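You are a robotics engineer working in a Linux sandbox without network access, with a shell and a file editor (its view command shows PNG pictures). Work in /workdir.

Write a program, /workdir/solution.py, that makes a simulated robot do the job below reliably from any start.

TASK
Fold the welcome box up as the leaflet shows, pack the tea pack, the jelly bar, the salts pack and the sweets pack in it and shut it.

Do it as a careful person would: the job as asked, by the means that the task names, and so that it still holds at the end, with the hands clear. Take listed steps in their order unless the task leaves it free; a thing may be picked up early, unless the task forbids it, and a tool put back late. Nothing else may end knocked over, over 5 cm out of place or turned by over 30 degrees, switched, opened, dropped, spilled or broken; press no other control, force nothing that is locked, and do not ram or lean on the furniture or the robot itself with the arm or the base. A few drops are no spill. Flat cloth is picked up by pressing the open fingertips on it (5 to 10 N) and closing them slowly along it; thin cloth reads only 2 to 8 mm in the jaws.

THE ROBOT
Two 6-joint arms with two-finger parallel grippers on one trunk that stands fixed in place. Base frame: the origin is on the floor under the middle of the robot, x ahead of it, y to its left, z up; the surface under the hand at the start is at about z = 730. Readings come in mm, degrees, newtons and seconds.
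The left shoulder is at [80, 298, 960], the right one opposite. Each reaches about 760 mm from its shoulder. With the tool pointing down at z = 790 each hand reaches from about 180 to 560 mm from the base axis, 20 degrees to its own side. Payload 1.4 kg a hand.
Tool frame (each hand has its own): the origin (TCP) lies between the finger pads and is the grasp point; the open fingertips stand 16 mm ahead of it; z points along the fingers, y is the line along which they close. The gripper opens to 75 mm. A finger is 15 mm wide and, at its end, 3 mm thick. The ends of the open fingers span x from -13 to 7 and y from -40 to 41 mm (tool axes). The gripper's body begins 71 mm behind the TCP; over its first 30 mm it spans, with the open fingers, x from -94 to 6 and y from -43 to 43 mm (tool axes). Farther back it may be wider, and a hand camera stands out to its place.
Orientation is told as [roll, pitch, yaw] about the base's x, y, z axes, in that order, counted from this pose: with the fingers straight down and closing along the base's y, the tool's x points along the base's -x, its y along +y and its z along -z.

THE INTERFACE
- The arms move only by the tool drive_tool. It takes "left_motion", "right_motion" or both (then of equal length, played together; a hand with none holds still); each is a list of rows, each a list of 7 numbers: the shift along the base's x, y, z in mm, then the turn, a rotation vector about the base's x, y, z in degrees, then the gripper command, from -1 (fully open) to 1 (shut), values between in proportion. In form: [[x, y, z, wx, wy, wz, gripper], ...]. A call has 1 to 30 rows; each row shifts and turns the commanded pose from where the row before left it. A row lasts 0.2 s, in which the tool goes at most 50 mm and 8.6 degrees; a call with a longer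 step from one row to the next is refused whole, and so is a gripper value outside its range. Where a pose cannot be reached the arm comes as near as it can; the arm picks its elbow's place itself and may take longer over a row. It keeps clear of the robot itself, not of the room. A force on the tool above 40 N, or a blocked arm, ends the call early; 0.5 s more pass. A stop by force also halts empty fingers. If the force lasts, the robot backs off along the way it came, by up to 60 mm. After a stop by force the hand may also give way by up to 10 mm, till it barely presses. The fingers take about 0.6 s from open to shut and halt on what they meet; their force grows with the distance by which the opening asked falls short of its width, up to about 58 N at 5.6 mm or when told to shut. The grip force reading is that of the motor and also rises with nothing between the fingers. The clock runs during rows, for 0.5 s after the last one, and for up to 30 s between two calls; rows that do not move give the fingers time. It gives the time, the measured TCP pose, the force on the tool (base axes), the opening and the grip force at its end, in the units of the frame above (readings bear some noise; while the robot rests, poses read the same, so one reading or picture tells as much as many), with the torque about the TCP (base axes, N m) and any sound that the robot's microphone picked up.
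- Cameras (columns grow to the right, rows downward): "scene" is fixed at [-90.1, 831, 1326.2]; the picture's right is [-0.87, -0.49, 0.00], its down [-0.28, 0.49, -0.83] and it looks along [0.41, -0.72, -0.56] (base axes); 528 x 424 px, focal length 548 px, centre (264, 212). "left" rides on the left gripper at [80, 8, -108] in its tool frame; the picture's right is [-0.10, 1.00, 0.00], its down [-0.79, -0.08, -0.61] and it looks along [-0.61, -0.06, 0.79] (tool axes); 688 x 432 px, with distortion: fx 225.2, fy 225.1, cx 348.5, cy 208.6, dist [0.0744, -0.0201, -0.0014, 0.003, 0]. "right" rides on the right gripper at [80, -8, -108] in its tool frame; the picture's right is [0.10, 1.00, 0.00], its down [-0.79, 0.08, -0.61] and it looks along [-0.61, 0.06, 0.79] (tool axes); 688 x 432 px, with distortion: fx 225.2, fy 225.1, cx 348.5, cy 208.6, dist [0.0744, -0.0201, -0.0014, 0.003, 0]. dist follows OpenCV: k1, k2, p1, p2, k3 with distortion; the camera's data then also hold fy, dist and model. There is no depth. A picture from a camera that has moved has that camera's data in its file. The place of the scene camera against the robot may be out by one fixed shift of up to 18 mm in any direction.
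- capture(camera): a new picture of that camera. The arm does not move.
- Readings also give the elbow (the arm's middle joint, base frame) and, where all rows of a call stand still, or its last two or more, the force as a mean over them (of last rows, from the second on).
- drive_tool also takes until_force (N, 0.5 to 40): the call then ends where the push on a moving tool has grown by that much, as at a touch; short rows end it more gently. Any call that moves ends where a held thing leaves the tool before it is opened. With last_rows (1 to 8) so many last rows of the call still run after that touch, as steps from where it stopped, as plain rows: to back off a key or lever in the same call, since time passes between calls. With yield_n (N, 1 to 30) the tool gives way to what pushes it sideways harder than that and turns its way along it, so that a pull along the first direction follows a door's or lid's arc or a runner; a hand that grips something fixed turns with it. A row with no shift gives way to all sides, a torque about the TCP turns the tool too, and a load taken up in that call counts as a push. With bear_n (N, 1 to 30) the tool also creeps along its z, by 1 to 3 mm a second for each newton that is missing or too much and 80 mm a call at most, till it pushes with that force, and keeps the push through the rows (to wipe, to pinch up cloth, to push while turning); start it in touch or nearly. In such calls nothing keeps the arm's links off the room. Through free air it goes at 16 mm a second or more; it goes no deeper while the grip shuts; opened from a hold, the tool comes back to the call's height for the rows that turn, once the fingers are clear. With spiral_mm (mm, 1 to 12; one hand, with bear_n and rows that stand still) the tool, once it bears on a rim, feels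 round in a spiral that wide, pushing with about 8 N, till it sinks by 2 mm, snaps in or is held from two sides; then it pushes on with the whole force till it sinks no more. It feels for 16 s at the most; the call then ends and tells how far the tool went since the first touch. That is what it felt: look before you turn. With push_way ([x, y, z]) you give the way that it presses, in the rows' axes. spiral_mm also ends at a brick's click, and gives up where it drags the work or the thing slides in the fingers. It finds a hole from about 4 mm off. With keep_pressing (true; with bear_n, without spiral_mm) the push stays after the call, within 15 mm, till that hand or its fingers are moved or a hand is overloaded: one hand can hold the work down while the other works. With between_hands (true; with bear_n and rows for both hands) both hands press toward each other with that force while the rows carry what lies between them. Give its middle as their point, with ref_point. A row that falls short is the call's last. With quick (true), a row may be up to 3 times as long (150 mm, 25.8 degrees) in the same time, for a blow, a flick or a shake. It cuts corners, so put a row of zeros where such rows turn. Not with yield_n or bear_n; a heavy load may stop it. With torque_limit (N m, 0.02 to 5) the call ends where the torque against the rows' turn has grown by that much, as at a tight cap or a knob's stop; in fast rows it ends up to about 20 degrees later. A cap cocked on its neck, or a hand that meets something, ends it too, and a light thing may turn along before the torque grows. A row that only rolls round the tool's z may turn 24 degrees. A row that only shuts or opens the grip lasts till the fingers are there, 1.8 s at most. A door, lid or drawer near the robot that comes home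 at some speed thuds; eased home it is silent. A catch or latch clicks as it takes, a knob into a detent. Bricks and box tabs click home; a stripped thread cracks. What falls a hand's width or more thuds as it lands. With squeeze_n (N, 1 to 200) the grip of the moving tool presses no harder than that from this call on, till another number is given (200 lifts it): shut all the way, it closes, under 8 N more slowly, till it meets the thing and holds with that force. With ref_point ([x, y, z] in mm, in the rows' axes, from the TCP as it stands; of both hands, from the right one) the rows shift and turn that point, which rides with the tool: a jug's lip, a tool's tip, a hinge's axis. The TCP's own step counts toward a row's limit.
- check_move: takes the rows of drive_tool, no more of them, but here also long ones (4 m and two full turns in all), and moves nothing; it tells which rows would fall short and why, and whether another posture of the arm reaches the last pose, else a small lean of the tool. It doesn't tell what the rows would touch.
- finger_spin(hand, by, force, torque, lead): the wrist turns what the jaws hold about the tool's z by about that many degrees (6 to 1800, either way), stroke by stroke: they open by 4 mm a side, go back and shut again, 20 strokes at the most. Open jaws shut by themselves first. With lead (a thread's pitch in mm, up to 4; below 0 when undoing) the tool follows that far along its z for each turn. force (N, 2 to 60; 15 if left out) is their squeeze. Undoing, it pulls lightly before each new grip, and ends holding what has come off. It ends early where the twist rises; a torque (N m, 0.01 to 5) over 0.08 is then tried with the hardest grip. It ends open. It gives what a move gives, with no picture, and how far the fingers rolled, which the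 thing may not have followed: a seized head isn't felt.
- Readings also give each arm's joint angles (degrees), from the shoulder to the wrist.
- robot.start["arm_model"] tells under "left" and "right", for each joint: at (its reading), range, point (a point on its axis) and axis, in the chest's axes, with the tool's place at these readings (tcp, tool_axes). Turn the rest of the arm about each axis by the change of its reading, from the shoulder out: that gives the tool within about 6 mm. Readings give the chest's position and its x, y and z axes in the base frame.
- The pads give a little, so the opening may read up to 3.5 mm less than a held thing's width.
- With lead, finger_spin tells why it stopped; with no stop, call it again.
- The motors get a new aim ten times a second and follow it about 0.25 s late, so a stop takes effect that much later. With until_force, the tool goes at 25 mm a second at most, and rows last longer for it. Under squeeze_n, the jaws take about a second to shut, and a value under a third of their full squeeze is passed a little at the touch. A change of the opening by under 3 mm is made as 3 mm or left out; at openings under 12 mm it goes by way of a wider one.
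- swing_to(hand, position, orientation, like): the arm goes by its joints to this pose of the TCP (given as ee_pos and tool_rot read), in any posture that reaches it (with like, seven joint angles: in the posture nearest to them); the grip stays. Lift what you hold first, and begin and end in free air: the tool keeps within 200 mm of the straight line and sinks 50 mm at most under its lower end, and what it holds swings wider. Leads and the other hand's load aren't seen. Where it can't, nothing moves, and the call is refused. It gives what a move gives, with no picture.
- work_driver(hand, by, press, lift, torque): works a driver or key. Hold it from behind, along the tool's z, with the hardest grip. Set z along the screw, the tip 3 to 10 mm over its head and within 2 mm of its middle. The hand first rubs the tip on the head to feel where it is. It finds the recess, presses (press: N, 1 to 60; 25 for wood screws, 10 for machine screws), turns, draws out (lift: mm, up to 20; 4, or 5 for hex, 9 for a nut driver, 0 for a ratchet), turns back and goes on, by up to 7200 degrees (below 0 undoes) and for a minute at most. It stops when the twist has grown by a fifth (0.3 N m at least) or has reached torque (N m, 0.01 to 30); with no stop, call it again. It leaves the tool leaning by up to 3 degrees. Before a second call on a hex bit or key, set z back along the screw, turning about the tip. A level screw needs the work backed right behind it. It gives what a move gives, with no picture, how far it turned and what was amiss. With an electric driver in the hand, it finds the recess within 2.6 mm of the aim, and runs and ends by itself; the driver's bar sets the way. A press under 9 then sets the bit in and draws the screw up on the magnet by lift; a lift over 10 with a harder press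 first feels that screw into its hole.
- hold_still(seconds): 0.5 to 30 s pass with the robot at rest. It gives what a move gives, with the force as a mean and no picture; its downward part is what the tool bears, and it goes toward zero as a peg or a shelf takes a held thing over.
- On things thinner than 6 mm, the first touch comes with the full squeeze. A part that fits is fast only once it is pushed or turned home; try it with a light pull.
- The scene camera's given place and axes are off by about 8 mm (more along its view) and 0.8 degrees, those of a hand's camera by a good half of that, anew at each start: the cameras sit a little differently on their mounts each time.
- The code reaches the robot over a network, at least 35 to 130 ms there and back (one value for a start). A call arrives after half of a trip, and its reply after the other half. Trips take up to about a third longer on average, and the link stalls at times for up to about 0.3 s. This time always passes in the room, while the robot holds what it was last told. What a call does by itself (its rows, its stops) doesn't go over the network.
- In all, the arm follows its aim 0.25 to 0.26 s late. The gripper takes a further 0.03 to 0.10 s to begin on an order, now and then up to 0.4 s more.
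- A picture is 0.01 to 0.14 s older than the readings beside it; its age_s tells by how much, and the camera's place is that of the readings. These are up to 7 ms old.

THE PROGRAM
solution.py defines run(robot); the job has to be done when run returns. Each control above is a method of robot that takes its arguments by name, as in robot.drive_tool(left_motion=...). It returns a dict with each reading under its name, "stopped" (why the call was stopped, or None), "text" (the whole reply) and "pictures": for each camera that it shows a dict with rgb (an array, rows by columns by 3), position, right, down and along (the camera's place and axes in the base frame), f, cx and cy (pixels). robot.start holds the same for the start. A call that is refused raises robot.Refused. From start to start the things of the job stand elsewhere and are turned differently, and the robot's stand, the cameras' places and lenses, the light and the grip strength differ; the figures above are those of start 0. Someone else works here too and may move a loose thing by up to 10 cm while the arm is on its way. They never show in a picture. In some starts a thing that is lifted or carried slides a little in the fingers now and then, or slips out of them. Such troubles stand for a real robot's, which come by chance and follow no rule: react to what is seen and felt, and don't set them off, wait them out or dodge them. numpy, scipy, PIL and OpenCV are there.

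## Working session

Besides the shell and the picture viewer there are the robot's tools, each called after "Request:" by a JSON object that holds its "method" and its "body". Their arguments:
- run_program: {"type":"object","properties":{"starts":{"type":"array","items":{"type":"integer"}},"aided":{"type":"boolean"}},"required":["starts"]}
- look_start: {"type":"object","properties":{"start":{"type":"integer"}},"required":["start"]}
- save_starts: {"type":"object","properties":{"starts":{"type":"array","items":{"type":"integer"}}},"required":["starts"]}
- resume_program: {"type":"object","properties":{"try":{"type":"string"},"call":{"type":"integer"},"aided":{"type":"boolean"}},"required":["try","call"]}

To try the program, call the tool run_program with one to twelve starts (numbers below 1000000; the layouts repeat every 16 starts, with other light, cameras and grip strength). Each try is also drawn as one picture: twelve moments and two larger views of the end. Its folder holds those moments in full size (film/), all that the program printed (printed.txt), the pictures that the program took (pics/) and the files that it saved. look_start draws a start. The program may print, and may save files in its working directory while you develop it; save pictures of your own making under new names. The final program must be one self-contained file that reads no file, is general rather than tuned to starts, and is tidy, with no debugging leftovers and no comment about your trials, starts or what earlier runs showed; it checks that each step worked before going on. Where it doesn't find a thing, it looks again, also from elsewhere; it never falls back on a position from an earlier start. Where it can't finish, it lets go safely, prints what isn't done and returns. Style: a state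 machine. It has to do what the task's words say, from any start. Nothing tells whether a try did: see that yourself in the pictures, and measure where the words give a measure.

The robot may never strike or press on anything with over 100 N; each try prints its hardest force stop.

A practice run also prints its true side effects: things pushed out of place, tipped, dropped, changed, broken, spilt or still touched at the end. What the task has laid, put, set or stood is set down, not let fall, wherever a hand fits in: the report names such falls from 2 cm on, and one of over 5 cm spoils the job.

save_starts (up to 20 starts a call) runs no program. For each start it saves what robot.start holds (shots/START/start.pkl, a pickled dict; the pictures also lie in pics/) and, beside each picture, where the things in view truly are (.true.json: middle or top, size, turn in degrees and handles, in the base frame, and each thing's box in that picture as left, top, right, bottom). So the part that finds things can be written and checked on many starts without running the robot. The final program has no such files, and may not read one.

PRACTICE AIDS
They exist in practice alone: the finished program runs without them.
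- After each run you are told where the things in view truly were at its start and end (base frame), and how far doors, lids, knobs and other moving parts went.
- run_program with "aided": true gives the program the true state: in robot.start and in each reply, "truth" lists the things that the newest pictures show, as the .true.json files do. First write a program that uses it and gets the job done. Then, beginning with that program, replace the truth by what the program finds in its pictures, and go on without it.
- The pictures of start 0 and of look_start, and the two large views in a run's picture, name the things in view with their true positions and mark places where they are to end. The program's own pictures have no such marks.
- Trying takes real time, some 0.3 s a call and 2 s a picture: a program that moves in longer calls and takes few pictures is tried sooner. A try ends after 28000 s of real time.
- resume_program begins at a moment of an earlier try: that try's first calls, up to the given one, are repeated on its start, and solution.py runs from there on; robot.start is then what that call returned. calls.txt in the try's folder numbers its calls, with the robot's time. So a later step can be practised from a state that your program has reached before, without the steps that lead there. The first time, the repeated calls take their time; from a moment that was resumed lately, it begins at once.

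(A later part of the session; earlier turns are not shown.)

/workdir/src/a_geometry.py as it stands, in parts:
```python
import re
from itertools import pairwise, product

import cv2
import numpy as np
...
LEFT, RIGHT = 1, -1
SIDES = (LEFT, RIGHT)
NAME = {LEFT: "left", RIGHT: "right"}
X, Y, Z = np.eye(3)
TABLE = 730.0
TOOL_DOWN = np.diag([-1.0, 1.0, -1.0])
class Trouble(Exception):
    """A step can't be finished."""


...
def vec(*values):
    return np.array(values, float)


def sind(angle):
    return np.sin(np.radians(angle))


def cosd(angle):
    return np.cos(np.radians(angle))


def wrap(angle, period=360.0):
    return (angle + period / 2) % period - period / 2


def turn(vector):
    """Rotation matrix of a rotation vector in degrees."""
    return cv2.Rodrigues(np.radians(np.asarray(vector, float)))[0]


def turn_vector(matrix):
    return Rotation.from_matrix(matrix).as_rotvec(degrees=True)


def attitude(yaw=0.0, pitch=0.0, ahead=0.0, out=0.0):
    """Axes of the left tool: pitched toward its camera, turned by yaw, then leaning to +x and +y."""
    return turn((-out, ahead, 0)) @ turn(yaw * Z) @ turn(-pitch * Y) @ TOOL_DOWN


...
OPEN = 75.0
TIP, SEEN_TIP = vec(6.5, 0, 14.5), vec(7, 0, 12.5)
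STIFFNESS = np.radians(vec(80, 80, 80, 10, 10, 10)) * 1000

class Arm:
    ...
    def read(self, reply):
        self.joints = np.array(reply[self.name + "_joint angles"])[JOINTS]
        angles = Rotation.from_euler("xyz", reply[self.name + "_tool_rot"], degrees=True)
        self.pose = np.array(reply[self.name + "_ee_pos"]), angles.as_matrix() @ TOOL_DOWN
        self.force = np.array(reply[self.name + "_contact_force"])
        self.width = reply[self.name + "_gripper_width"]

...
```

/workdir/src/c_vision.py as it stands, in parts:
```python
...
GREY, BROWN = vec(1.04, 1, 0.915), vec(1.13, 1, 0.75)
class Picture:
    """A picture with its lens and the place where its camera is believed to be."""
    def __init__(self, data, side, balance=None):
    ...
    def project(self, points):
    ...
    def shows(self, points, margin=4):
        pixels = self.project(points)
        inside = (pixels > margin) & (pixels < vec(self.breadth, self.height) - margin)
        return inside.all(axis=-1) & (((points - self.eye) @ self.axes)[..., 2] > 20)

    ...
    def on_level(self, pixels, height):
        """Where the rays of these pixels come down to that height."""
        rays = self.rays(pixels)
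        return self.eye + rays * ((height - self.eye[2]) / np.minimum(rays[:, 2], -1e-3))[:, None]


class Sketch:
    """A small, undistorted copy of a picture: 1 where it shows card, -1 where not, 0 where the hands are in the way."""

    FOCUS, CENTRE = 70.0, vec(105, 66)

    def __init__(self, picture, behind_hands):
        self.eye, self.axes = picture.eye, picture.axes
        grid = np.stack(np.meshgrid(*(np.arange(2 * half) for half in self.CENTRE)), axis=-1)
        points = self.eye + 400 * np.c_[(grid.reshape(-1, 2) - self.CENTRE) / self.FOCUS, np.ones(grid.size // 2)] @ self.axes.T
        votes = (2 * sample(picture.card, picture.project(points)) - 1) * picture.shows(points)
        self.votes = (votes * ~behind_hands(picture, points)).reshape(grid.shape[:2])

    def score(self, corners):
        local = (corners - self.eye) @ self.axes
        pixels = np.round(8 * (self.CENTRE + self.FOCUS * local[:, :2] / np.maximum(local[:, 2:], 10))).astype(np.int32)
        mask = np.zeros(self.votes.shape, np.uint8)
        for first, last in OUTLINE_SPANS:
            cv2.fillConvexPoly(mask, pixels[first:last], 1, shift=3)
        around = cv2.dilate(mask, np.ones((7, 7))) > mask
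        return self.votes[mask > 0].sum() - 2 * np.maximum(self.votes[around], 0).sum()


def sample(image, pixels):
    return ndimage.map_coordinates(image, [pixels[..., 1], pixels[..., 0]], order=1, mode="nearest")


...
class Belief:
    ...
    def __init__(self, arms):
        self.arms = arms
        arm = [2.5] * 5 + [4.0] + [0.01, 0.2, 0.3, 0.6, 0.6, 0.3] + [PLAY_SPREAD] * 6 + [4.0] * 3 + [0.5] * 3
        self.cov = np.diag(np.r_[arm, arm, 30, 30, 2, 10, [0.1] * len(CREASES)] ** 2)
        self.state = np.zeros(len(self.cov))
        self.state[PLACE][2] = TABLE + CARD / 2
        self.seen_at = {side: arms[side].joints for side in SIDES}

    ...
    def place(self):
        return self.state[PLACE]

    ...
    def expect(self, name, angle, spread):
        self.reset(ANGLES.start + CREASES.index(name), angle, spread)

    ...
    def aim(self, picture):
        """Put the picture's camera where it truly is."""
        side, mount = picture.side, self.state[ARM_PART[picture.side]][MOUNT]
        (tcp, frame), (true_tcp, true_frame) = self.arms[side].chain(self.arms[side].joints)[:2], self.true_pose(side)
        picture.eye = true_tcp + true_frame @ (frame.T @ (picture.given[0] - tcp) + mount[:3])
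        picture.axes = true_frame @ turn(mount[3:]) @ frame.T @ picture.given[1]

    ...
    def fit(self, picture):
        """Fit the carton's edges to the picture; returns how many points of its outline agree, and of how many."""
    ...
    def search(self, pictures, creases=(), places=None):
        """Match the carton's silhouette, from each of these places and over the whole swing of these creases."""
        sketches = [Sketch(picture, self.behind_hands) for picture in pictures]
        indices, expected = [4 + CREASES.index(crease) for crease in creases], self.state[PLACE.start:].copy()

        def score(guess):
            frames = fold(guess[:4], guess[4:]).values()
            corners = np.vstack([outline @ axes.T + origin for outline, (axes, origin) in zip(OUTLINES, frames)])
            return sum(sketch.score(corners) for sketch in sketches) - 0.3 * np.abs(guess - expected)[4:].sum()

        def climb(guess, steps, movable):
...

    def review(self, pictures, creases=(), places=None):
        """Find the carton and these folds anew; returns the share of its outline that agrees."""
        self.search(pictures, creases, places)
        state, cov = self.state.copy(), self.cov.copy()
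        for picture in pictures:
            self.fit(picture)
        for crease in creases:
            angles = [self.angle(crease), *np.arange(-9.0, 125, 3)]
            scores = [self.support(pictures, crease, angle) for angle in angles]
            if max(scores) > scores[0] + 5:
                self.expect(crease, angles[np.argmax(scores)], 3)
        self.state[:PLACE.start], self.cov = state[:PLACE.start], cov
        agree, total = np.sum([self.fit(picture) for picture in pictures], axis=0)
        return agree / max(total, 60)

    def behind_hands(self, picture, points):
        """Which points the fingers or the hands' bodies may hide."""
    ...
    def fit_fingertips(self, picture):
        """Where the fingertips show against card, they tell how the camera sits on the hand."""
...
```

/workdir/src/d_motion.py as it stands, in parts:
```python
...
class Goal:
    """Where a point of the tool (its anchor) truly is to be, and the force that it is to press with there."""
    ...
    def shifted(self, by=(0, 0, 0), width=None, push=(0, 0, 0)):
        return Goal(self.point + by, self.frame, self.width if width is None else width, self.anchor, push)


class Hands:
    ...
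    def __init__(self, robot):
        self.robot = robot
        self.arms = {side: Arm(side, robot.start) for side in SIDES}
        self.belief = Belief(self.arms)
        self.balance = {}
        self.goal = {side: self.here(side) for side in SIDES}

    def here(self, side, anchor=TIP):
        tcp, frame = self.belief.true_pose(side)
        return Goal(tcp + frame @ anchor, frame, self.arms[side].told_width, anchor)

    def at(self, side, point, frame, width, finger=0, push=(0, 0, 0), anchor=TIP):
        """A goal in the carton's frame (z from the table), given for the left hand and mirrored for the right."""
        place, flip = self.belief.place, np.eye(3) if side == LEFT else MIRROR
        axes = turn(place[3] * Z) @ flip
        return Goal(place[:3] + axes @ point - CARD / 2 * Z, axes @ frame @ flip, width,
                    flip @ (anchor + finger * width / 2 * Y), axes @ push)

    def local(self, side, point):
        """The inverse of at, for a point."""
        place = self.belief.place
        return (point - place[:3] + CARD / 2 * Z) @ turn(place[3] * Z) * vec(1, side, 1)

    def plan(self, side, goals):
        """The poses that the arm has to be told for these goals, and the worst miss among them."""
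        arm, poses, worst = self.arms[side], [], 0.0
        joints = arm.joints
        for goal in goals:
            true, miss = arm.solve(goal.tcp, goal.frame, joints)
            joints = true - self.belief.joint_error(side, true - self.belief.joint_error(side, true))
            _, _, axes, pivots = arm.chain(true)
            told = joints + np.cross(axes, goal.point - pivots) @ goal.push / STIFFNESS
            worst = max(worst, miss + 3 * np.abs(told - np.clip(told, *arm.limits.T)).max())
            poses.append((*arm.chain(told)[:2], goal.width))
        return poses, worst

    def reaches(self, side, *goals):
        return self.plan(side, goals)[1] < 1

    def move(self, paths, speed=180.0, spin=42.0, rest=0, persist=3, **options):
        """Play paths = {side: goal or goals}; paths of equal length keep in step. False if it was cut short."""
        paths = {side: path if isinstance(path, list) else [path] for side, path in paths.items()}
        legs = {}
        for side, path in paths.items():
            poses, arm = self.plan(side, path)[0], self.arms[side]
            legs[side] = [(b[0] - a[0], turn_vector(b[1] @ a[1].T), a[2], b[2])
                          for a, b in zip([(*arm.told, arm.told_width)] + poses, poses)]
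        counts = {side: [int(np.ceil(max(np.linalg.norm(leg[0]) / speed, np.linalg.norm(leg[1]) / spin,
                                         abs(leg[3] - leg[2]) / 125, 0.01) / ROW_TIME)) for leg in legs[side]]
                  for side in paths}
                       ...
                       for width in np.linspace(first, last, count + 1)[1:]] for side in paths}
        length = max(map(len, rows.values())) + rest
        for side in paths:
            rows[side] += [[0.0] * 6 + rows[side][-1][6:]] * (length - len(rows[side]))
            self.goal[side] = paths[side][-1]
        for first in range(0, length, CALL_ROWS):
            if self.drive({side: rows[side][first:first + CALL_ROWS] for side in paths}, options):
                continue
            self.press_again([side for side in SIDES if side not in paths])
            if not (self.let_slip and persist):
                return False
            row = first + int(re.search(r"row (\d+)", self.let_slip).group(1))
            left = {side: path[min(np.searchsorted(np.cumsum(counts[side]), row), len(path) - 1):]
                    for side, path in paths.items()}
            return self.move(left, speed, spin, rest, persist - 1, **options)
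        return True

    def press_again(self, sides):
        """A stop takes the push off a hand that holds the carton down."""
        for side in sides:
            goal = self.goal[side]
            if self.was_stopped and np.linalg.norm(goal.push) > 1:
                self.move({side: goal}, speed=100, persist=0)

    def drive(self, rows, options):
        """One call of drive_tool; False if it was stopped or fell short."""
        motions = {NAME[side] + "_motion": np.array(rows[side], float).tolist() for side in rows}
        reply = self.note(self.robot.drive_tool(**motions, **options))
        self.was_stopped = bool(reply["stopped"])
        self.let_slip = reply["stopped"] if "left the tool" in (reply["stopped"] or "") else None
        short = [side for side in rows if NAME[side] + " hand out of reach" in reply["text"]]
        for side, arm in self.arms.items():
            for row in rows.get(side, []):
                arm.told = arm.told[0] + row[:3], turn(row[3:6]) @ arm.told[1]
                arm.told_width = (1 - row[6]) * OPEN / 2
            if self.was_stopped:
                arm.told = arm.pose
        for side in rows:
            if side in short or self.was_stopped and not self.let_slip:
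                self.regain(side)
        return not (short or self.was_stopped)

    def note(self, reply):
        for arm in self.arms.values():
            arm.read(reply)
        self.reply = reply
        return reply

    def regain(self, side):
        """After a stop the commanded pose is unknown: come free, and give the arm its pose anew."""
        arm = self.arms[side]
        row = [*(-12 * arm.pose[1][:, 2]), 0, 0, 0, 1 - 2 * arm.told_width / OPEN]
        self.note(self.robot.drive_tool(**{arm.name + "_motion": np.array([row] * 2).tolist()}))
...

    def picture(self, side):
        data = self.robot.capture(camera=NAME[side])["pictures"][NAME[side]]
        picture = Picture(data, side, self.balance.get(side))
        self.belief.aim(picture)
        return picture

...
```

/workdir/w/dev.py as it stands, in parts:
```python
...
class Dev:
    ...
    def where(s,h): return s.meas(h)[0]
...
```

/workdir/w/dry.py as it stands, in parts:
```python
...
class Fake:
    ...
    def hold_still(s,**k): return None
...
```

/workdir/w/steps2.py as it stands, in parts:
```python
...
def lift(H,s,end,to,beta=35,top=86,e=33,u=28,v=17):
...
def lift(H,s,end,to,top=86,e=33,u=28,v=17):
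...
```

View /workdir/w/t.png

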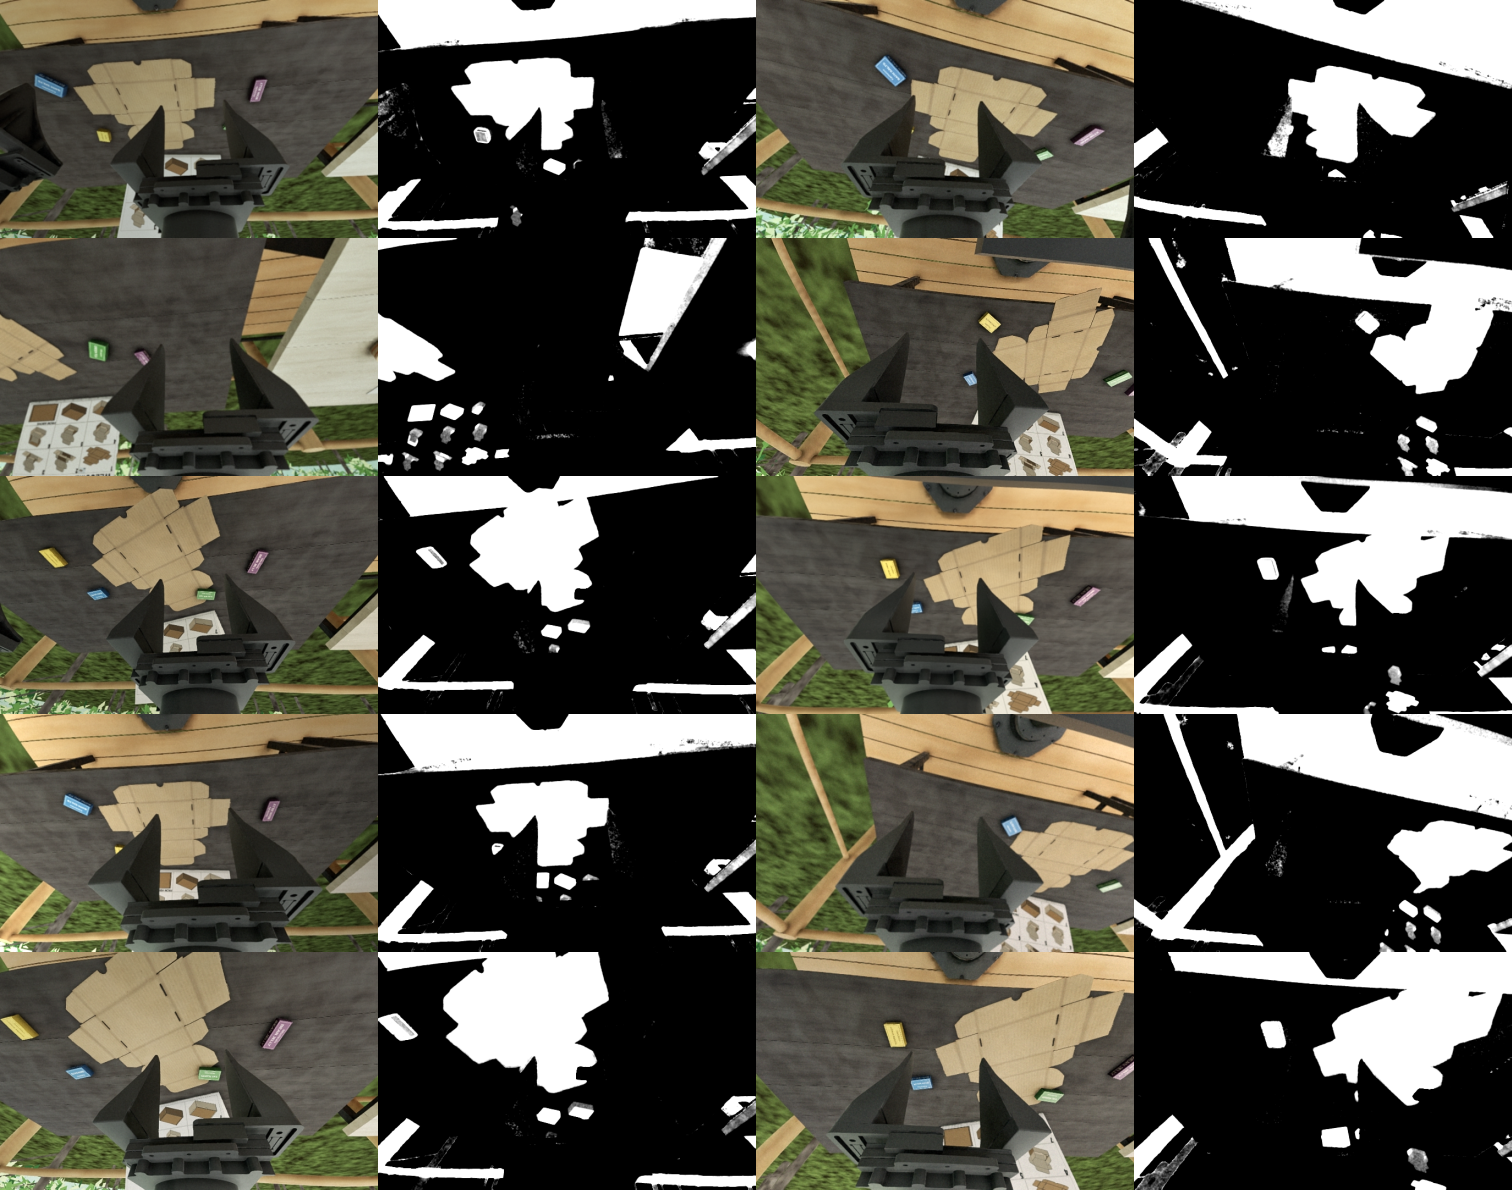

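```bash
cd /workdir; python - <<'E'
s=open('/workdir/src/c_vision.py').read()
s=s.replace('''    def __init__(self, picture, behind_hands):
''','''    def __init__(self, picture, belief):
''').replace('''        votes = (2 * sample(picture.card, picture.project(points)) - 1) * picture.shows(points)
        self.votes = (votes * ~behind_hands(picture, points)).reshape(grid.shape[:2])
''','''        pixels = picture.project(points)
        votes = (2 * sample(picture.card, pixels) - 1) * picture.shows(points) * ~belief.behind_hands(picture, points)
        floor = picture.on_level(pixels, TABLE)[:, 0] < belief.table_edge
        self.votes = np.where(floor, np.minimum(votes, 0), votes).reshape(grid.shape[:2])
''').replace('Sketch(picture, self.behind_hands)','Sketch(picture, self)').replace("where not, 0 where the hands are in the way.","where not, 0 where it can't tell.")
s=s.replace('''        self.seen_at = {''','''        self.table_edge = -np.inf
        self.seen_at = {''')
s=s.replace('''        """Find the carton and these folds anew; returns the share of its outline that agrees."""
        self.search(''','''        """Find the carton and these folds anew; False, and nothing is learnt, if too little of its outline agrees."""
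        before = self.state.copy(), self.cov.copy()
        self.search(''').replace('''        return agree / max(total, 60)
''','''        self.agreement = agree / max(total, 60)
        if self.agreement < needed:
            self.state, self.cov = before
        return self.agreement >= needed

    def note_floor(self, pictures):
        """The wooden floor in front of the table looks like card."""
        for x in range(120, 330, 6):
            points = np.array([(x, y, TABLE) for y in range(-600, 601, 20)])
            card = np.hstack([sample(picture.card, picture.project(points[picture.shows(points)])) for picture in pictures])
            if len(card) > 20 and card.mean() > 0.6:
                self.table_edge = max(self.table_edge, x + 20)
''').replace('def review(self, pictures, creases=(), places=None):','def review(self, pictures, creases=(), places=None, needed=0.3):')
open('/workdir/src/c_vision.py','w').write(s)

s=open('/workdir/src/d_motion.py').read()
a=s.index('    def reaches'); b=s.index('        paths = {side: path if')
s=s[:a]+'''    def reaches(self, side, *goals):
        """Whether the arm can go through these goals with its joints off their stops and clear of the trunk."""
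        poses, miss = self.plan(side, goals, margin=3)
        cameras = [goal.tcp + goal.frame @ CAMERA for goal in goals]
        if miss > 1 or any(x < 200 and z < TABLE + 135 for x, _, z in cameras):
            return False
        rows = [[*(b[0] - a[0]), *turn_vector(b[1] @ a[1].T), -1] for a, b in pairwise([self.arms[side].told] + poses)]
        return "every row is in reach" in self.robot.check_move(**{NAME[side] + "_motion": np.array(rows).tolist()})["text"]

    def move(self, paths, speed=180.0, spin=42.0, rest=0, persist=3, **options):
        """Play paths = {side: goal or goals}; paths of equal length keep in step."""
'''+s[b:]
s=s.replace('''            self.press_again([side for side in SIDES if side not in paths])
            if not (self.let_slip and persist):
                return False
''','''            if not (self.let_slip and persist):
                raise Interrupted(self.stop or "a pose was out of reach")
''').replace('''            left = {side: path''','''            self.press_again([side for side in SIDES if side not in paths])
            left = {side: path''').replace('''persist - 1, **options)
        return True
''','''persist - 1, **options)
''').replace('if self.was_stopped and np.linalg.norm(goal.push) > 1:','if np.linalg.norm(goal.push) > 1:').replace('self.move({side: goal}, speed=100, persist=0)','self.move({side: goal}, speed=100)')
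s=s.replace('self.was_stopped = bool(reply["stopped"])','self.stop = reply["stopped"]').replace('self.was_stopped','self.stop')
s=s.replace('def plan(self, side, goals):','def plan(self, side, goals, margin=0):').replace('np.clip(told, *arm.limits.T)','np.clip(told, *(arm.limits + (margin, -margin)).T)')
s=s.replace('''        self.reply = reply
        return reply
''','''        self.reply = reply
        self.clicks += str(reply.get("heard", "")).count("click")
        return reply

    def wait(self, seconds):
        self.note(self.robot.hold_still(seconds=seconds))
''').replace('        self.balance = {}\n','        self.balance, self.clicks = {}, 0\n')
a=s.index('    def picture(')
s=s[:a]+'''    def press_on(self, side, direction, tolerance=1.5):
        """Carry on until the anchor has got to its goal along this direction (carton's frame)."""
        goal, way, extra = self.goal[side], self.at(side, Z, TOOL_DOWN, 0, push=direction).push, 0
        for _ in range(2):
            short = -self.miss(side) @ way
            if short < tolerance:
                break
            extra += short
            self.move({side: goal.shifted(extra * way, push=goal.push)}, speed=60)
            self.goal[side] = goal

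    def point(self, side):
        """Where the anchor of the latest goal is in the carton's frame."""
        return self.local(side, self.here(side, self.goal[side].anchor).point)

    def picture(self, side):
        data = self.robot.capture(camera=NAME[side])["pictures"][NAME[side]]
        picture = Picture(data, side, self.balance.get(side))
        self.belief.aim(picture)
        return picture

    def look(self, side):
        """Take a picture and learn from it where the hand and the carton are; Interrupted if it isn't there."""
        picture, belief = self.picture(side), self.belief
        before = belief.state.copy(), belief.cov.copy()
        agree, total = belief.fit(picture)
        if total > 60 and agree < 0.25 * total:
            belief.state, belief.cov = before
            if not belief.review([picture]):
                raise Interrupted("the carton isn't where it was")
        self.learn(picture)
        return picture

    def review(self, pictures, creases=(), places=None, needed=0.3):
        found = self.belief.review(pictures, creases, places, needed)
        for picture in pictures * found:
            self.learn(picture)
        return found

    def learn(self, picture):
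        """The fingertips tell how the camera sits on the hand, the carton's base tells its colour cast."""
        side, belief = picture.side, self.belief
        if self.arms[side].width > 40:
            belief.fit_fingertips(picture)
            belief.aim(picture)
        floor = np.array(list(product(range(-45, 46, 10), range(-75, 76, 10), [0])))
        floor = floor @ turn(belief.place[3] * Z).T + belief.place[:3]
        pixels = picture.project(floor[picture.shows(floor) & ~belief.behind_hands(picture, floor)])
        if side not in self.balance and len(pixels) > 30:
            gains = BROWN / np.median([sample(picture.raw[..., k], pixels) for k in range(3)], axis=1)
            self.balance[side] = gains / gains[1]
'''
open('/workdir/src/d_motion.py','w').write(s)
s=open('/workdir/src/a_geometry.py').read()
s=s.replace('''    """A step can't be finished."""
''','''    """The job can't be finished."""


class Interrupted(Exception):
    """A step went wrong and has to be begun anew."""
''').replace('''TIP, SEEN_TIP = vec(6.5, 0, 14.5), vec(7, 0, 12.5)
''','''TIP, MID, HEEL = vec(6.5, 0, 14.5), vec(-1, 0, 14.5), vec(-8.5, 0, 14.5)    # across the end of a finger
PAD, SEEN_TIP, CAMERA = vec(-1, 0, 11), vec(7, 0, 12.5), vec(80, 0, -108)
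''').replace('import re\n','import re\nfrom collections import Counter\nfrom enum import Enum\n').replace('SIDES = (LEFT, RIGHT)\n','SIDES = (LEFT, RIGHT)\nFRONT, BACK = -1, 1\n')
open('/workdir/src/a_geometry.py','w').write(s)
E
cat > src/f_hold.py <<'E'


# ----------------------------------------------------------------------------- holding and dragging the carton

HOME = vec(368, 0, 0)


def parked(hands, side, width=60):
    return hands.at(side, (-25, 215, 130), attitude(0, 15, 0, 10), width)


def beside(hands, side, width=0):
    return hands.at(side, (-28, 185, 135), attitude(-80, 12), width)


def park(hands, *sides):
    hands.move({side: parked(hands, side) for side in sides})


def hold_down(hands, side, spot=(-15, 28), force=15, ahead=0, out=8, drift=0):
    """Press on the base with the shut fingers."""
    def pose(z, push=(0, 0, 0)):
        return hands.at(side, (*spot, z), attitude(-90, 25, ahead, out), 0, push=push)

    hands.move({side: [beside(hands, side), pose(110)]})
    hands.look(side)
    hands.move({side: pose(25)}, speed=130)
    hands.move({side: [pose(0), pose(CARD, (0, drift, -force))]}, speed=80)


def let_go(hands, side):
    goal = hands.goal[side]
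    hands.move({side: [goal.shifted(), goal.shifted(105 * Z)]}, speed=120)
    hands.move({side: [beside(hands, side, 40), parked(hands, side)]})


def carry(hands, target, steps):
    """Move the believed carton step by step to target = (x, y, yaw), yielding the share of the way."""
    start = hands.belief.place[[0, 1, 3]]
    for share in np.arange(1, steps + 1) / steps:
        hands.belief.place[[0, 1, 3]] = start + (target - start) * share
        yield share


def drag(hands, target, spots, force=4):
    """Press on two spots of the carton and slide it to target = (x, y, yaw)."""
    belief, start = hands.belief, hands.belief.place[[0, 1, 3]]

    def pose(side, place, z, frame):
        return Goal(vec(*place[:2], TABLE + z) + turn(place[2] * Z) @ vec(*spots[side], 0), frame, 0)

    frames = {}
    for side in SIDES:
        choices = [attitude(side * yaw, pitch, 0, side * 8) for yaw, pitch in ((0, 25), (0, 12), (-80, 20), (-15, 38))]
        frames[side] = next((frame for frame in choices if hands.reaches(
            side, pose(side, start, 100, frame), pose(side, start, 0, frame), pose(side, target, 0, frame))), choices[0])
    hands.move({side: pose(side, start, 110, frames[side]) for side in SIDES})
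    for side in SIDES:
        hands.look(side)
    start = belief.place[[0, 1, 3]]
    hands.move({side: pose(side, start, 25, frames[side]) for side in SIDES})
    hands.move({side: [pose(side, start, 0, frames[side]), pose(side, start, 1, frames[side]).shifted(push=-force * Z)]
                for side in SIDES}, speed=80)
    first_miss, paths = {side: hands.miss(side) for side in SIDES}, {side: [] for side in SIDES}
    for _ in carry(hands, target, 3):
        for side in SIDES:
            goal = pose(side, belief.place[[0, 1, 3]], 1, frames[side])
            way = goal.point - hands.goal[side].point
            paths[side].append(goal.shifted(push=force * (0.45 * way / max(np.linalg.norm(way), 5) - Z)))
    hands.move(paths, speed=80, rest=1)
    ends = {side: paths[side][-1] for side in SIDES}
    lag = {side: (first_miss[side] - hands.miss(side)) * (1, 1, 0) for side in SIDES}
    hands.move({side: ends[side].shifted(1.5 * lag[side], push=ends[side].push) for side in SIDES}, speed=80, rest=1)
    hands.move({side: [hands.here(side).shifted(), hands.here(side).shifted(110 * Z)] for side in SIDES}, speed=140)


def drag_flat(hands, target):
    """One drag of the flat blank toward its target: a large turn is left till the blank is in its place."""
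    start = hands.belief.place[[0, 1, 3]]
    shift, twist = target[:2] - start[:2], wrap(target[2] - start[2])
    twist = 0 if abs(twist) > 30 and np.linalg.norm(shift) > 45 else np.clip(twist, -50, 50)
    across = turn(-(start[2] + twist / 2) * Z)
    drag(hands, vec(*target[:2], start[2] + twist), {side: (across @ vec(-8, side * 92, 0))[:2] for side in SIDES})


def drag_tray(hands, target):
    drag(hands, target, {side: (-15, side * 55) for side in SIDES})
E
cat > src/g_walls.py <<'E'


# ----------------------------------------------------------------------------- front wall, back wall and ears

WALL_NAME = {FRONT: "front", BACK: "back"}
EAR_NAME = {FRONT: "front ear", BACK: "back ear"}


def at_edge(hands, side, edge, width, inward, z, pitch, lean, push=0, press=0, yaw=0, anchor=TIP):
    """The outer finger at the edge of a flat panel, pushing inward and pressing down."""
    point = vec(edge[0] + TIP[0] - anchor[0], edge[1] - inward, z)
    return hands.at(side, point, attitude(yaw, pitch, 0, lean), width, 1, (0, -push, -press), anchor)


def pry_up(hands, side, edge, width, push):
    """Lift a cut edge off the table with the heel of a finger, then slip the finger's tip under it."""
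    def heel(inward, z, pitch=-6, push=0, press=0, yaw=-10):
        return at_edge(hands, side, edge, width, inward, z, pitch, 5, push, press, yaw, HEEL)

    hands.move({side: [heel(-40, 95, 5), heel(-10, 30)]})
    hands.look(side)
    hands.move({side: [heel(-10, 0), heel(-10, 0, press=2), heel(-2, 0, press=2), heel(0, 0, -6, push, 2),
                       heel(0, 3, -6, push), heel(0, 8, 10, push), heel(0, 10, 25, push)]}, speed=60)
    hands.move({side: [heel(0, 10, 25, push, yaw=4), at_edge(hands, side, edge, width, 0, 0, 25, 8, push, 1.5, 4)]}, speed=60)


def wall_axes(end, angle):
    """Directions up a wall and away from its inner face."""
    return vec(end * cosd(angle), 0, sind(angle)), vec(-end * sind(angle), 0, cosd(angle))


def on_ear(hands, side, end, wall, ear, slant, width=0, sense=1, back=0, press=0, lift=0, finger=0, spot=(30, 17)):
    """The fingers on either face of an ear, slanting from its tip toward its wall's top."""
    up, inward = wall_axes(end, wall)
    along = Y * cosd(ear) + inward * sind(ear)
    z, x = -(cosd(slant) * along + sind(slant) * up), sense * (sind(slant) * along - cosd(slant) * up)
    point = vec(BASE_X * end, 90.5, CARD / 2) + spot[0] * up + spot[1] * along - back * z
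    return hands.at(side, point, np.array([x, np.cross(z, x), z]).T, width, finger, lift * inward - press * Z, MID)


def lift_by_ear(hands, side, end, slant):
    """Pinch the ear of a flat wall and lift that wall to 42 degrees, while the other hand holds the base."""
    hold_down(hands, -side, *(((-30, 35), 17, -10, 10, 1.5) if end == BACK else ((-25, 35), 17, 0, 10)))
    edge, first_slant = (78 if end == BACK else -91, 140.5), 0 if end == BACK else 25
    pry_up(hands, side, edge, 60, 5)
    hands.move({side: [at_edge(hands, side, edge, 60, *key) for key in
                       ((3, 1, 15, 30, 3, 0.5), (15, 3, 5 + first_slant / 3, 57, 2), (27, 4, first_slant, 57, 1))]}, speed=70)

    def pose(wall, width, **more):
        return on_ear(hands, side, end, wall, 33, np.interp(wall, (0, 42), (first_slant, slant)), width, end, **more)

    hands.move({side: [pose(0, width, finger=end) for width in (45, 30, 15, 4)]}, speed=25, rest=1)
    hands.move({side: [pose(wall, 4, lift=0.5 + wall / 13) for wall in (10, 20, 30, 42)]}, speed=60, rest=2)
    hands.move({side: [pose(42, 0, lift=3.5), pose(42, 0)]}, speed=60)
    let_go(hands, -side)
    hands.move({-side: parked(hands, -side).shifted(-side * 45 * Y)})


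def pinch_ear(hands, side, end, wall, ear):
    """Pinch the ear of a wall that is part way up."""
    hands.move({side: on_ear(hands, side, end, wall, ear, 44, 50, back=70)})
    hands.look(side)
    hands.move({side: on_ear(hands, side, end, wall, ear, 44, 50)}, speed=80)
    hands.move({side: [on_ear(hands, side, end, wall, ear, 44, width) for width in (30, 15, 0)]}, rest=1)


def bend_over(hands, side, end, wall, ear, bend_place, rest_place):
    """Bend a wall by its pinched ear as far as it goes, so that it springs back to about upright."""
    def pose(wall, ear=-3, **more):
        return on_ear(hands, side, end, wall, ear, 44, **more)

    for share in carry(hands, bend_place, 3):
        hands.move({side: pose(wall + (100 - wall) * share, np.interp(share, (0, 0.7), (ear, -4)), press=1.5 * share)},
                   speed=80, spin=30)
    hands.move({side: [pose(angle, press=np.interp(angle, (90, 150), (1, 3))) for angle in (113, 126, 139, 152)]},
               speed=80, spin=30)
    hands.wait(4)
    hands.move({side: [pose(angle) for angle in (135, 117, 100)]}, spin=35)
    hands.move({side: [pose(100 - 18 * share) for share in carry(hands, rest_place, 2)]}, speed=80, spin=30)
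    hands.move({side: [pose(82, width=30), pose(82, width=30, back=60)]})
    hands.belief.expect(WALL_NAME[end], 80, 7)


def tip_up_front(hands, side):
    """Bend the flat front wall far enough for its ear to be pinched the other way round."""
    def pose(wall, **more):
        return on_ear(hands, side, FRONT, wall, 33, 37, sense=FRONT, **more)

    lift_by_ear(hands, side, FRONT, 37)
    hands.move({side: [pose(42 + 44 * share, press=1.5 * share) for share in carry(hands, vec(385, 0, 0), 3)]},
               speed=70, spin=30)
    hands.wait(3)
    hands.move({side: [pose(86 - 38 * share) for share in carry(hands, vec(408, 0, 0), 3)]}, spin=30)
    hands.move({side: [pose(48, width=30), pose(48, width=30, back=50)]})
    hands.belief.expect("front", 50, 7)
    hands.belief.expect(("front ear", side), 15, 7)


def fold_ear(hands, side, end, top=146):
    """Sweep an ear inward with the shut fingers, well past square."""
    up, inward = wall_axes(end, hands.belief.angle(WALL_NAME[end]))

    def pose(ear, push=0, above=0, radius=38):
        along, ahead = Y * cosd(ear) + inward * sind(ear), inward * cosd(ear) - Y * sind(ear)
        point = vec(BASE_X * end, 90.5, CARD / 2 + above) + 27 * up + radius * along
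        if end == BACK:
            frame = attitude(0, np.interp(ear, (0, 90), (28, 34)), 0, np.interp(ear, (20, 140), (46, 18)))
            return hands.at(side, point - (3 + 4 * abs(cosd(ear))) * ahead, frame, 0, 0, push * ahead, MID)
        frame = attitude(-90, np.interp(ear, (45, 100), (45, 40)), np.interp(ear, (0, 140), (-10, 14)))
        return hands.at(side, point - 4 * ahead, frame, 0, 0, push * ahead, HEEL)

    hands.move({side: pose(-15, 0, 45, 95)})
    hands.move({side: [pose(-20, 0, 8, 70), pose(-25, 0, 4)]}, speed=80)
    hands.move({side: [pose(ear, 0.3 + ear / 75) for ear in np.linspace(0, top, 9)]}, speed=70)
    hands.press_on(side, inward * cosd(top) - Y * sind(top))
    hands.wait(2)
    away = pose(66, 0, 35, 55).shifted(35 * side * turn(hands.belief.place[3] * Z)[:, 1])
    hands.move({side: [pose(ear) for ear in (119, 93, 66)] + [away]}, speed=100)
    hands.belief.expect((EAR_NAME[end], side), 81, 7)
E
cat > src/h_sides.py <<'E'


# ----------------------------------------------------------------------------- side walls

def raise_side(hands, side):
    """Get a finger under a side wall and bend it up; it springs back to about 35 degrees."""
    edge = (-15, 209)

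    def pose(angle, push=0, out=0):
        ahead = vec(0, -sind(angle), cosd(angle))
        point = vec(edge[0], BASE_Y + 48 * cosd(angle) + out, 48 * sind(angle)) - 1.5 * ahead
        return hands.at(side, point, attitude(0, 25, 0, np.interp(angle, (25, 90), (54, 30))), 70, 1, push * ahead)

    if hands.belief.angle(("outer", side)) < 7:
        pry_up(hands, side, edge, 70, 4.5)
        keys = (0, 3, 25, 28, 3.5), (6, 5, 25, 54, 2), (45, 6, 25, 54, 1)
    else:
        keys = (-26, 70, 25, 54), (-16, 25, 25, 54), (-11, 7, 25, 54), (45, 7, 25, 54)
    hands.move({side: [at_edge(hands, side, edge, 70, *key) for key in keys]}, speed=70)
    hands.move({side: [pose(angle, 0.5 + angle / 50) for angle in np.linspace(15, 85, 5)]}, speed=70, rest=2)
    hands.move({side: [pose(55), pose(35), pose(30, out=60), pose(30, out=85).shifted(70 * Z)]}, speed=110)
    hands.belief.expect(("outer", side), 35, 7)


def stand_front(hands, side):
    """With one finger pressing on the base, close the other against the front wall till that is upright."""
    def pose(x, z, width, press=0):
        return hands.at(side, (x, 55, z), attitude(-90, 22, 4), width, 1, (0.2 * press, 0, -press))

    x = min(-4, OPEN - 8 - BASE_X - WALL * cosd(hands.belief.angle("front")))
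    hands.move({side: [beside(hands, side, OPEN), pose(x, 110, OPEN)]})
    hands.look(side)
    hands.move({side: pose(x, 22, OPEN)}, speed=110)
    hands.move({side: [pose(x + 3, 0, OPEN), pose(x + 3, CARD, OPEN, 15)]}, speed=80)
    for _ in range(2):
        x = hands.point(side)[0]
        if hands.arms[side].width > x + BASE_X + 0.5:
            hands.move({side: pose(x, CARD, x + BASE_X - 1.5, 15)}, speed=20, rest=2)
    hands.belief.expect("front", 87, 3)


def stand_back(hands, side):
    """Pinch the back ear, pull its wall upright and press the carton down by it."""
    def pose(wall, width=0, ear=84, above=0, press=0):
        up, inward = wall_axes(BACK, wall)
        point = vec(BASE_X, 90.5, above) + 20 * up + 30 * (Y * cosd(ear) + inward * sind(ear))
        frame = attitude(0, np.interp(wall, (55, 90), (22, 42)))
        return hands.at(side, point, frame, width, 0, (0.2 * press, 0, -press), MID)

    wall = hands.belief.angle("back")
    hands.move({side: pose(wall, 36, above=60).shifted(-25 * X)})
    hands.look(side)
    wall = hands.belief.angle("back")
    hands.move({side: [pose(wall, 36, above=30), pose(wall, 36)]}, speed=80)
    hands.move({side: pose(wall, 0, 88)}, rest=3, squeeze_n=45)
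    hands.move({side: [pose(angle, 0, 90, press=(angle - 55) / 10) for angle in np.linspace(wall, 90, 4)[1:]]}, speed=50)
    hands.move({side: pose(90, 0, 90, press=13)}, speed=70)
    hands.belief.expect("back", 90, 2)


def release_front(hands, side):
    goal = hands.goal[side]
    hands.move({side: hands.here(side, goal.anchor)}, speed=100)
    spot = hands.point(side)
    hands.move({side: [hands.at(side, spot + vec(-4, 0, z), attitude(-90, 22, 4), 72, 1) for z in (8, 110)]}, speed=120)
    hands.move({side: [beside(hands, side, 70), parked(hands, side)]})


def release_pinch(hands, side):
    """Take the push off, then open and lift."""
    goal = hands.goal[side]
    hands.move({side: goal.shifted((hands.miss(side)[2] + 1) * Z)}, speed=100)
    goal = hands.goal[side]
    hands.move({side: goal.shifted(width=36)}, rest=1, squeeze_n=200)
    hands.move({side: goal.shifted(90 * Z - 20 * X, width=36)}, speed=100)
    park(hands, side)


def on_side_wall(hands, side, z, width=0, press=0):
    return hands.at(side, (-18, 90.5, z), attitude(0, 27), width, push=(0.2 * press, 0, -press))


def roll_side(hands, side):
    """The inner finger rolls the inner wall over the ears, while the outer finger backs the outer wall."""
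    def on_inner_wall(outer, top, inner, radius, off):
        def way(angle):
            return vec(cosd(angle), sind(angle))
        return (vec(BASE_Y, CARD / 2) + WALL * way(outer) + 5 * way(outer + top)
                + radius * way(outer + top + inner) + off * way(outer + top + inner - 90))

    def pose(point, lean, width, push=(0, 0), pitch=25, x=-15):
        return hands.at(side, (x, *point), attitude(0, pitch, 0, lean), width, -1, (0, *push))

    def key(outer, top, inner, lean, width, push, backing=94.5, inward=0):
        point, angle = on_inner_wall(outer, top, inner, 28, 1), outer + top + inner + 90
        width = (backing - point[0]) / cosd(lean) if width is None else width
        return pose(point, lean, width, (push * cosd(angle) - inward, push * sind(angle)))

    hands.move({side: [pose((215, 100), 55, 30, pitch=15, x=0), pose((200, 44), 58, 0, pitch=15, x=0)]})
    hands.move({side: pose(on_inner_wall(36, 0, 0, 32, 14), 58, 0, pitch=20, x=0)}, speed=100)
    hands.move({side: [key(51, 0, 0, 52, 0, 0.3), key(68, 2, 2, 40, 0, 0.6), key(74, 2, 2, 34, 40, 0.6)]}, speed=70)
    hands.move({side: [key(88, 5, 4, 32, 40, 1.2), key(91, 14, 10, 30, 40, 3), key(91, 30, 12, 26, 42, 3.2)]}, speed=70)
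    for step in ((90, 48, 11, 24, None, 3, 101, 0.3), (90, 66, 11, 26, None, 3.2, 98, 0.6),
                 (90, 82, 12, 26, None, 3.4, 96, 0.8), (90, 95, 14, 24, None, 3.8, 95, 0.8),
                 (90, 90, 35, 16, None, 3.5, 94.5, 0.5), (90, 88, 55, 7, None, 2.8), (90, 88, 72, 0, None, 2),
                 (90, 88, 84, 0, None, 1)):
        hands.move({side: key(*step)}, speed=50)


def press_home(hands, side):
    """Pinch the doubled wall flat and stroke it down till its tabs click into their slots."""
    clicks = hands.clicks
    hands.move({side: on_side_wall(hands, side, 26)}, rest=5, squeeze_n=20)
    for squeeze in (20, 28, 28, 34):
        for _ in range(2):
            if hands.arms[side].width > 7.5:
                hands.move({side: [on_side_wall(hands, side, z, 18) for z in (hands.point(side)[2], 17)]}, speed=60)
                hands.move({side: on_side_wall(hands, side, 17)}, rest=4, squeeze_n=38)
        if hands.clicks == clicks and hands.point(side)[2] < 21:
            hands.move({side: [on_side_wall(hands, side, z, 12) for z in (hands.point(side)[2], 28)]}, speed=60)
        hands.move({side: on_side_wall(hands, side, 28 if hands.clicks == clicks else 20)}, rest=3, squeeze_n=squeeze)
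        for z, press in ((28, 0.8 * squeeze), (20, min(1.1 * squeeze, 30))):
            if hands.clicks < clicks + 2:
                hands.move({side: on_side_wall(hands, side, z, 0, press)}, speed=60, rest=1)
        hands.move({side: on_side_wall(hands, side, hands.point(side)[2], 0, 2)}, speed=100)
        if hands.clicks >= clicks + 2:
            break
    return hands.clicks > clicks


def clamp_side_wall(hands, side, pinched=False):
    """Hold the carton down by a locked side wall."""
    if not pinched:
        hands.move({side: on_side_wall(hands, side, 95, 50)})
        hands.look(side)
        hands.move({side: on_side_wall(hands, side, 22, 40)}, speed=90)
    z = hands.point(side)[2]
    hands.move({side: on_side_wall(hands, side, z)}, rest=3, squeeze_n=40)
    hands.move({side: on_side_wall(hands, side, z, 0, 14)}, speed=80)
E
```

```text
(no output)
```

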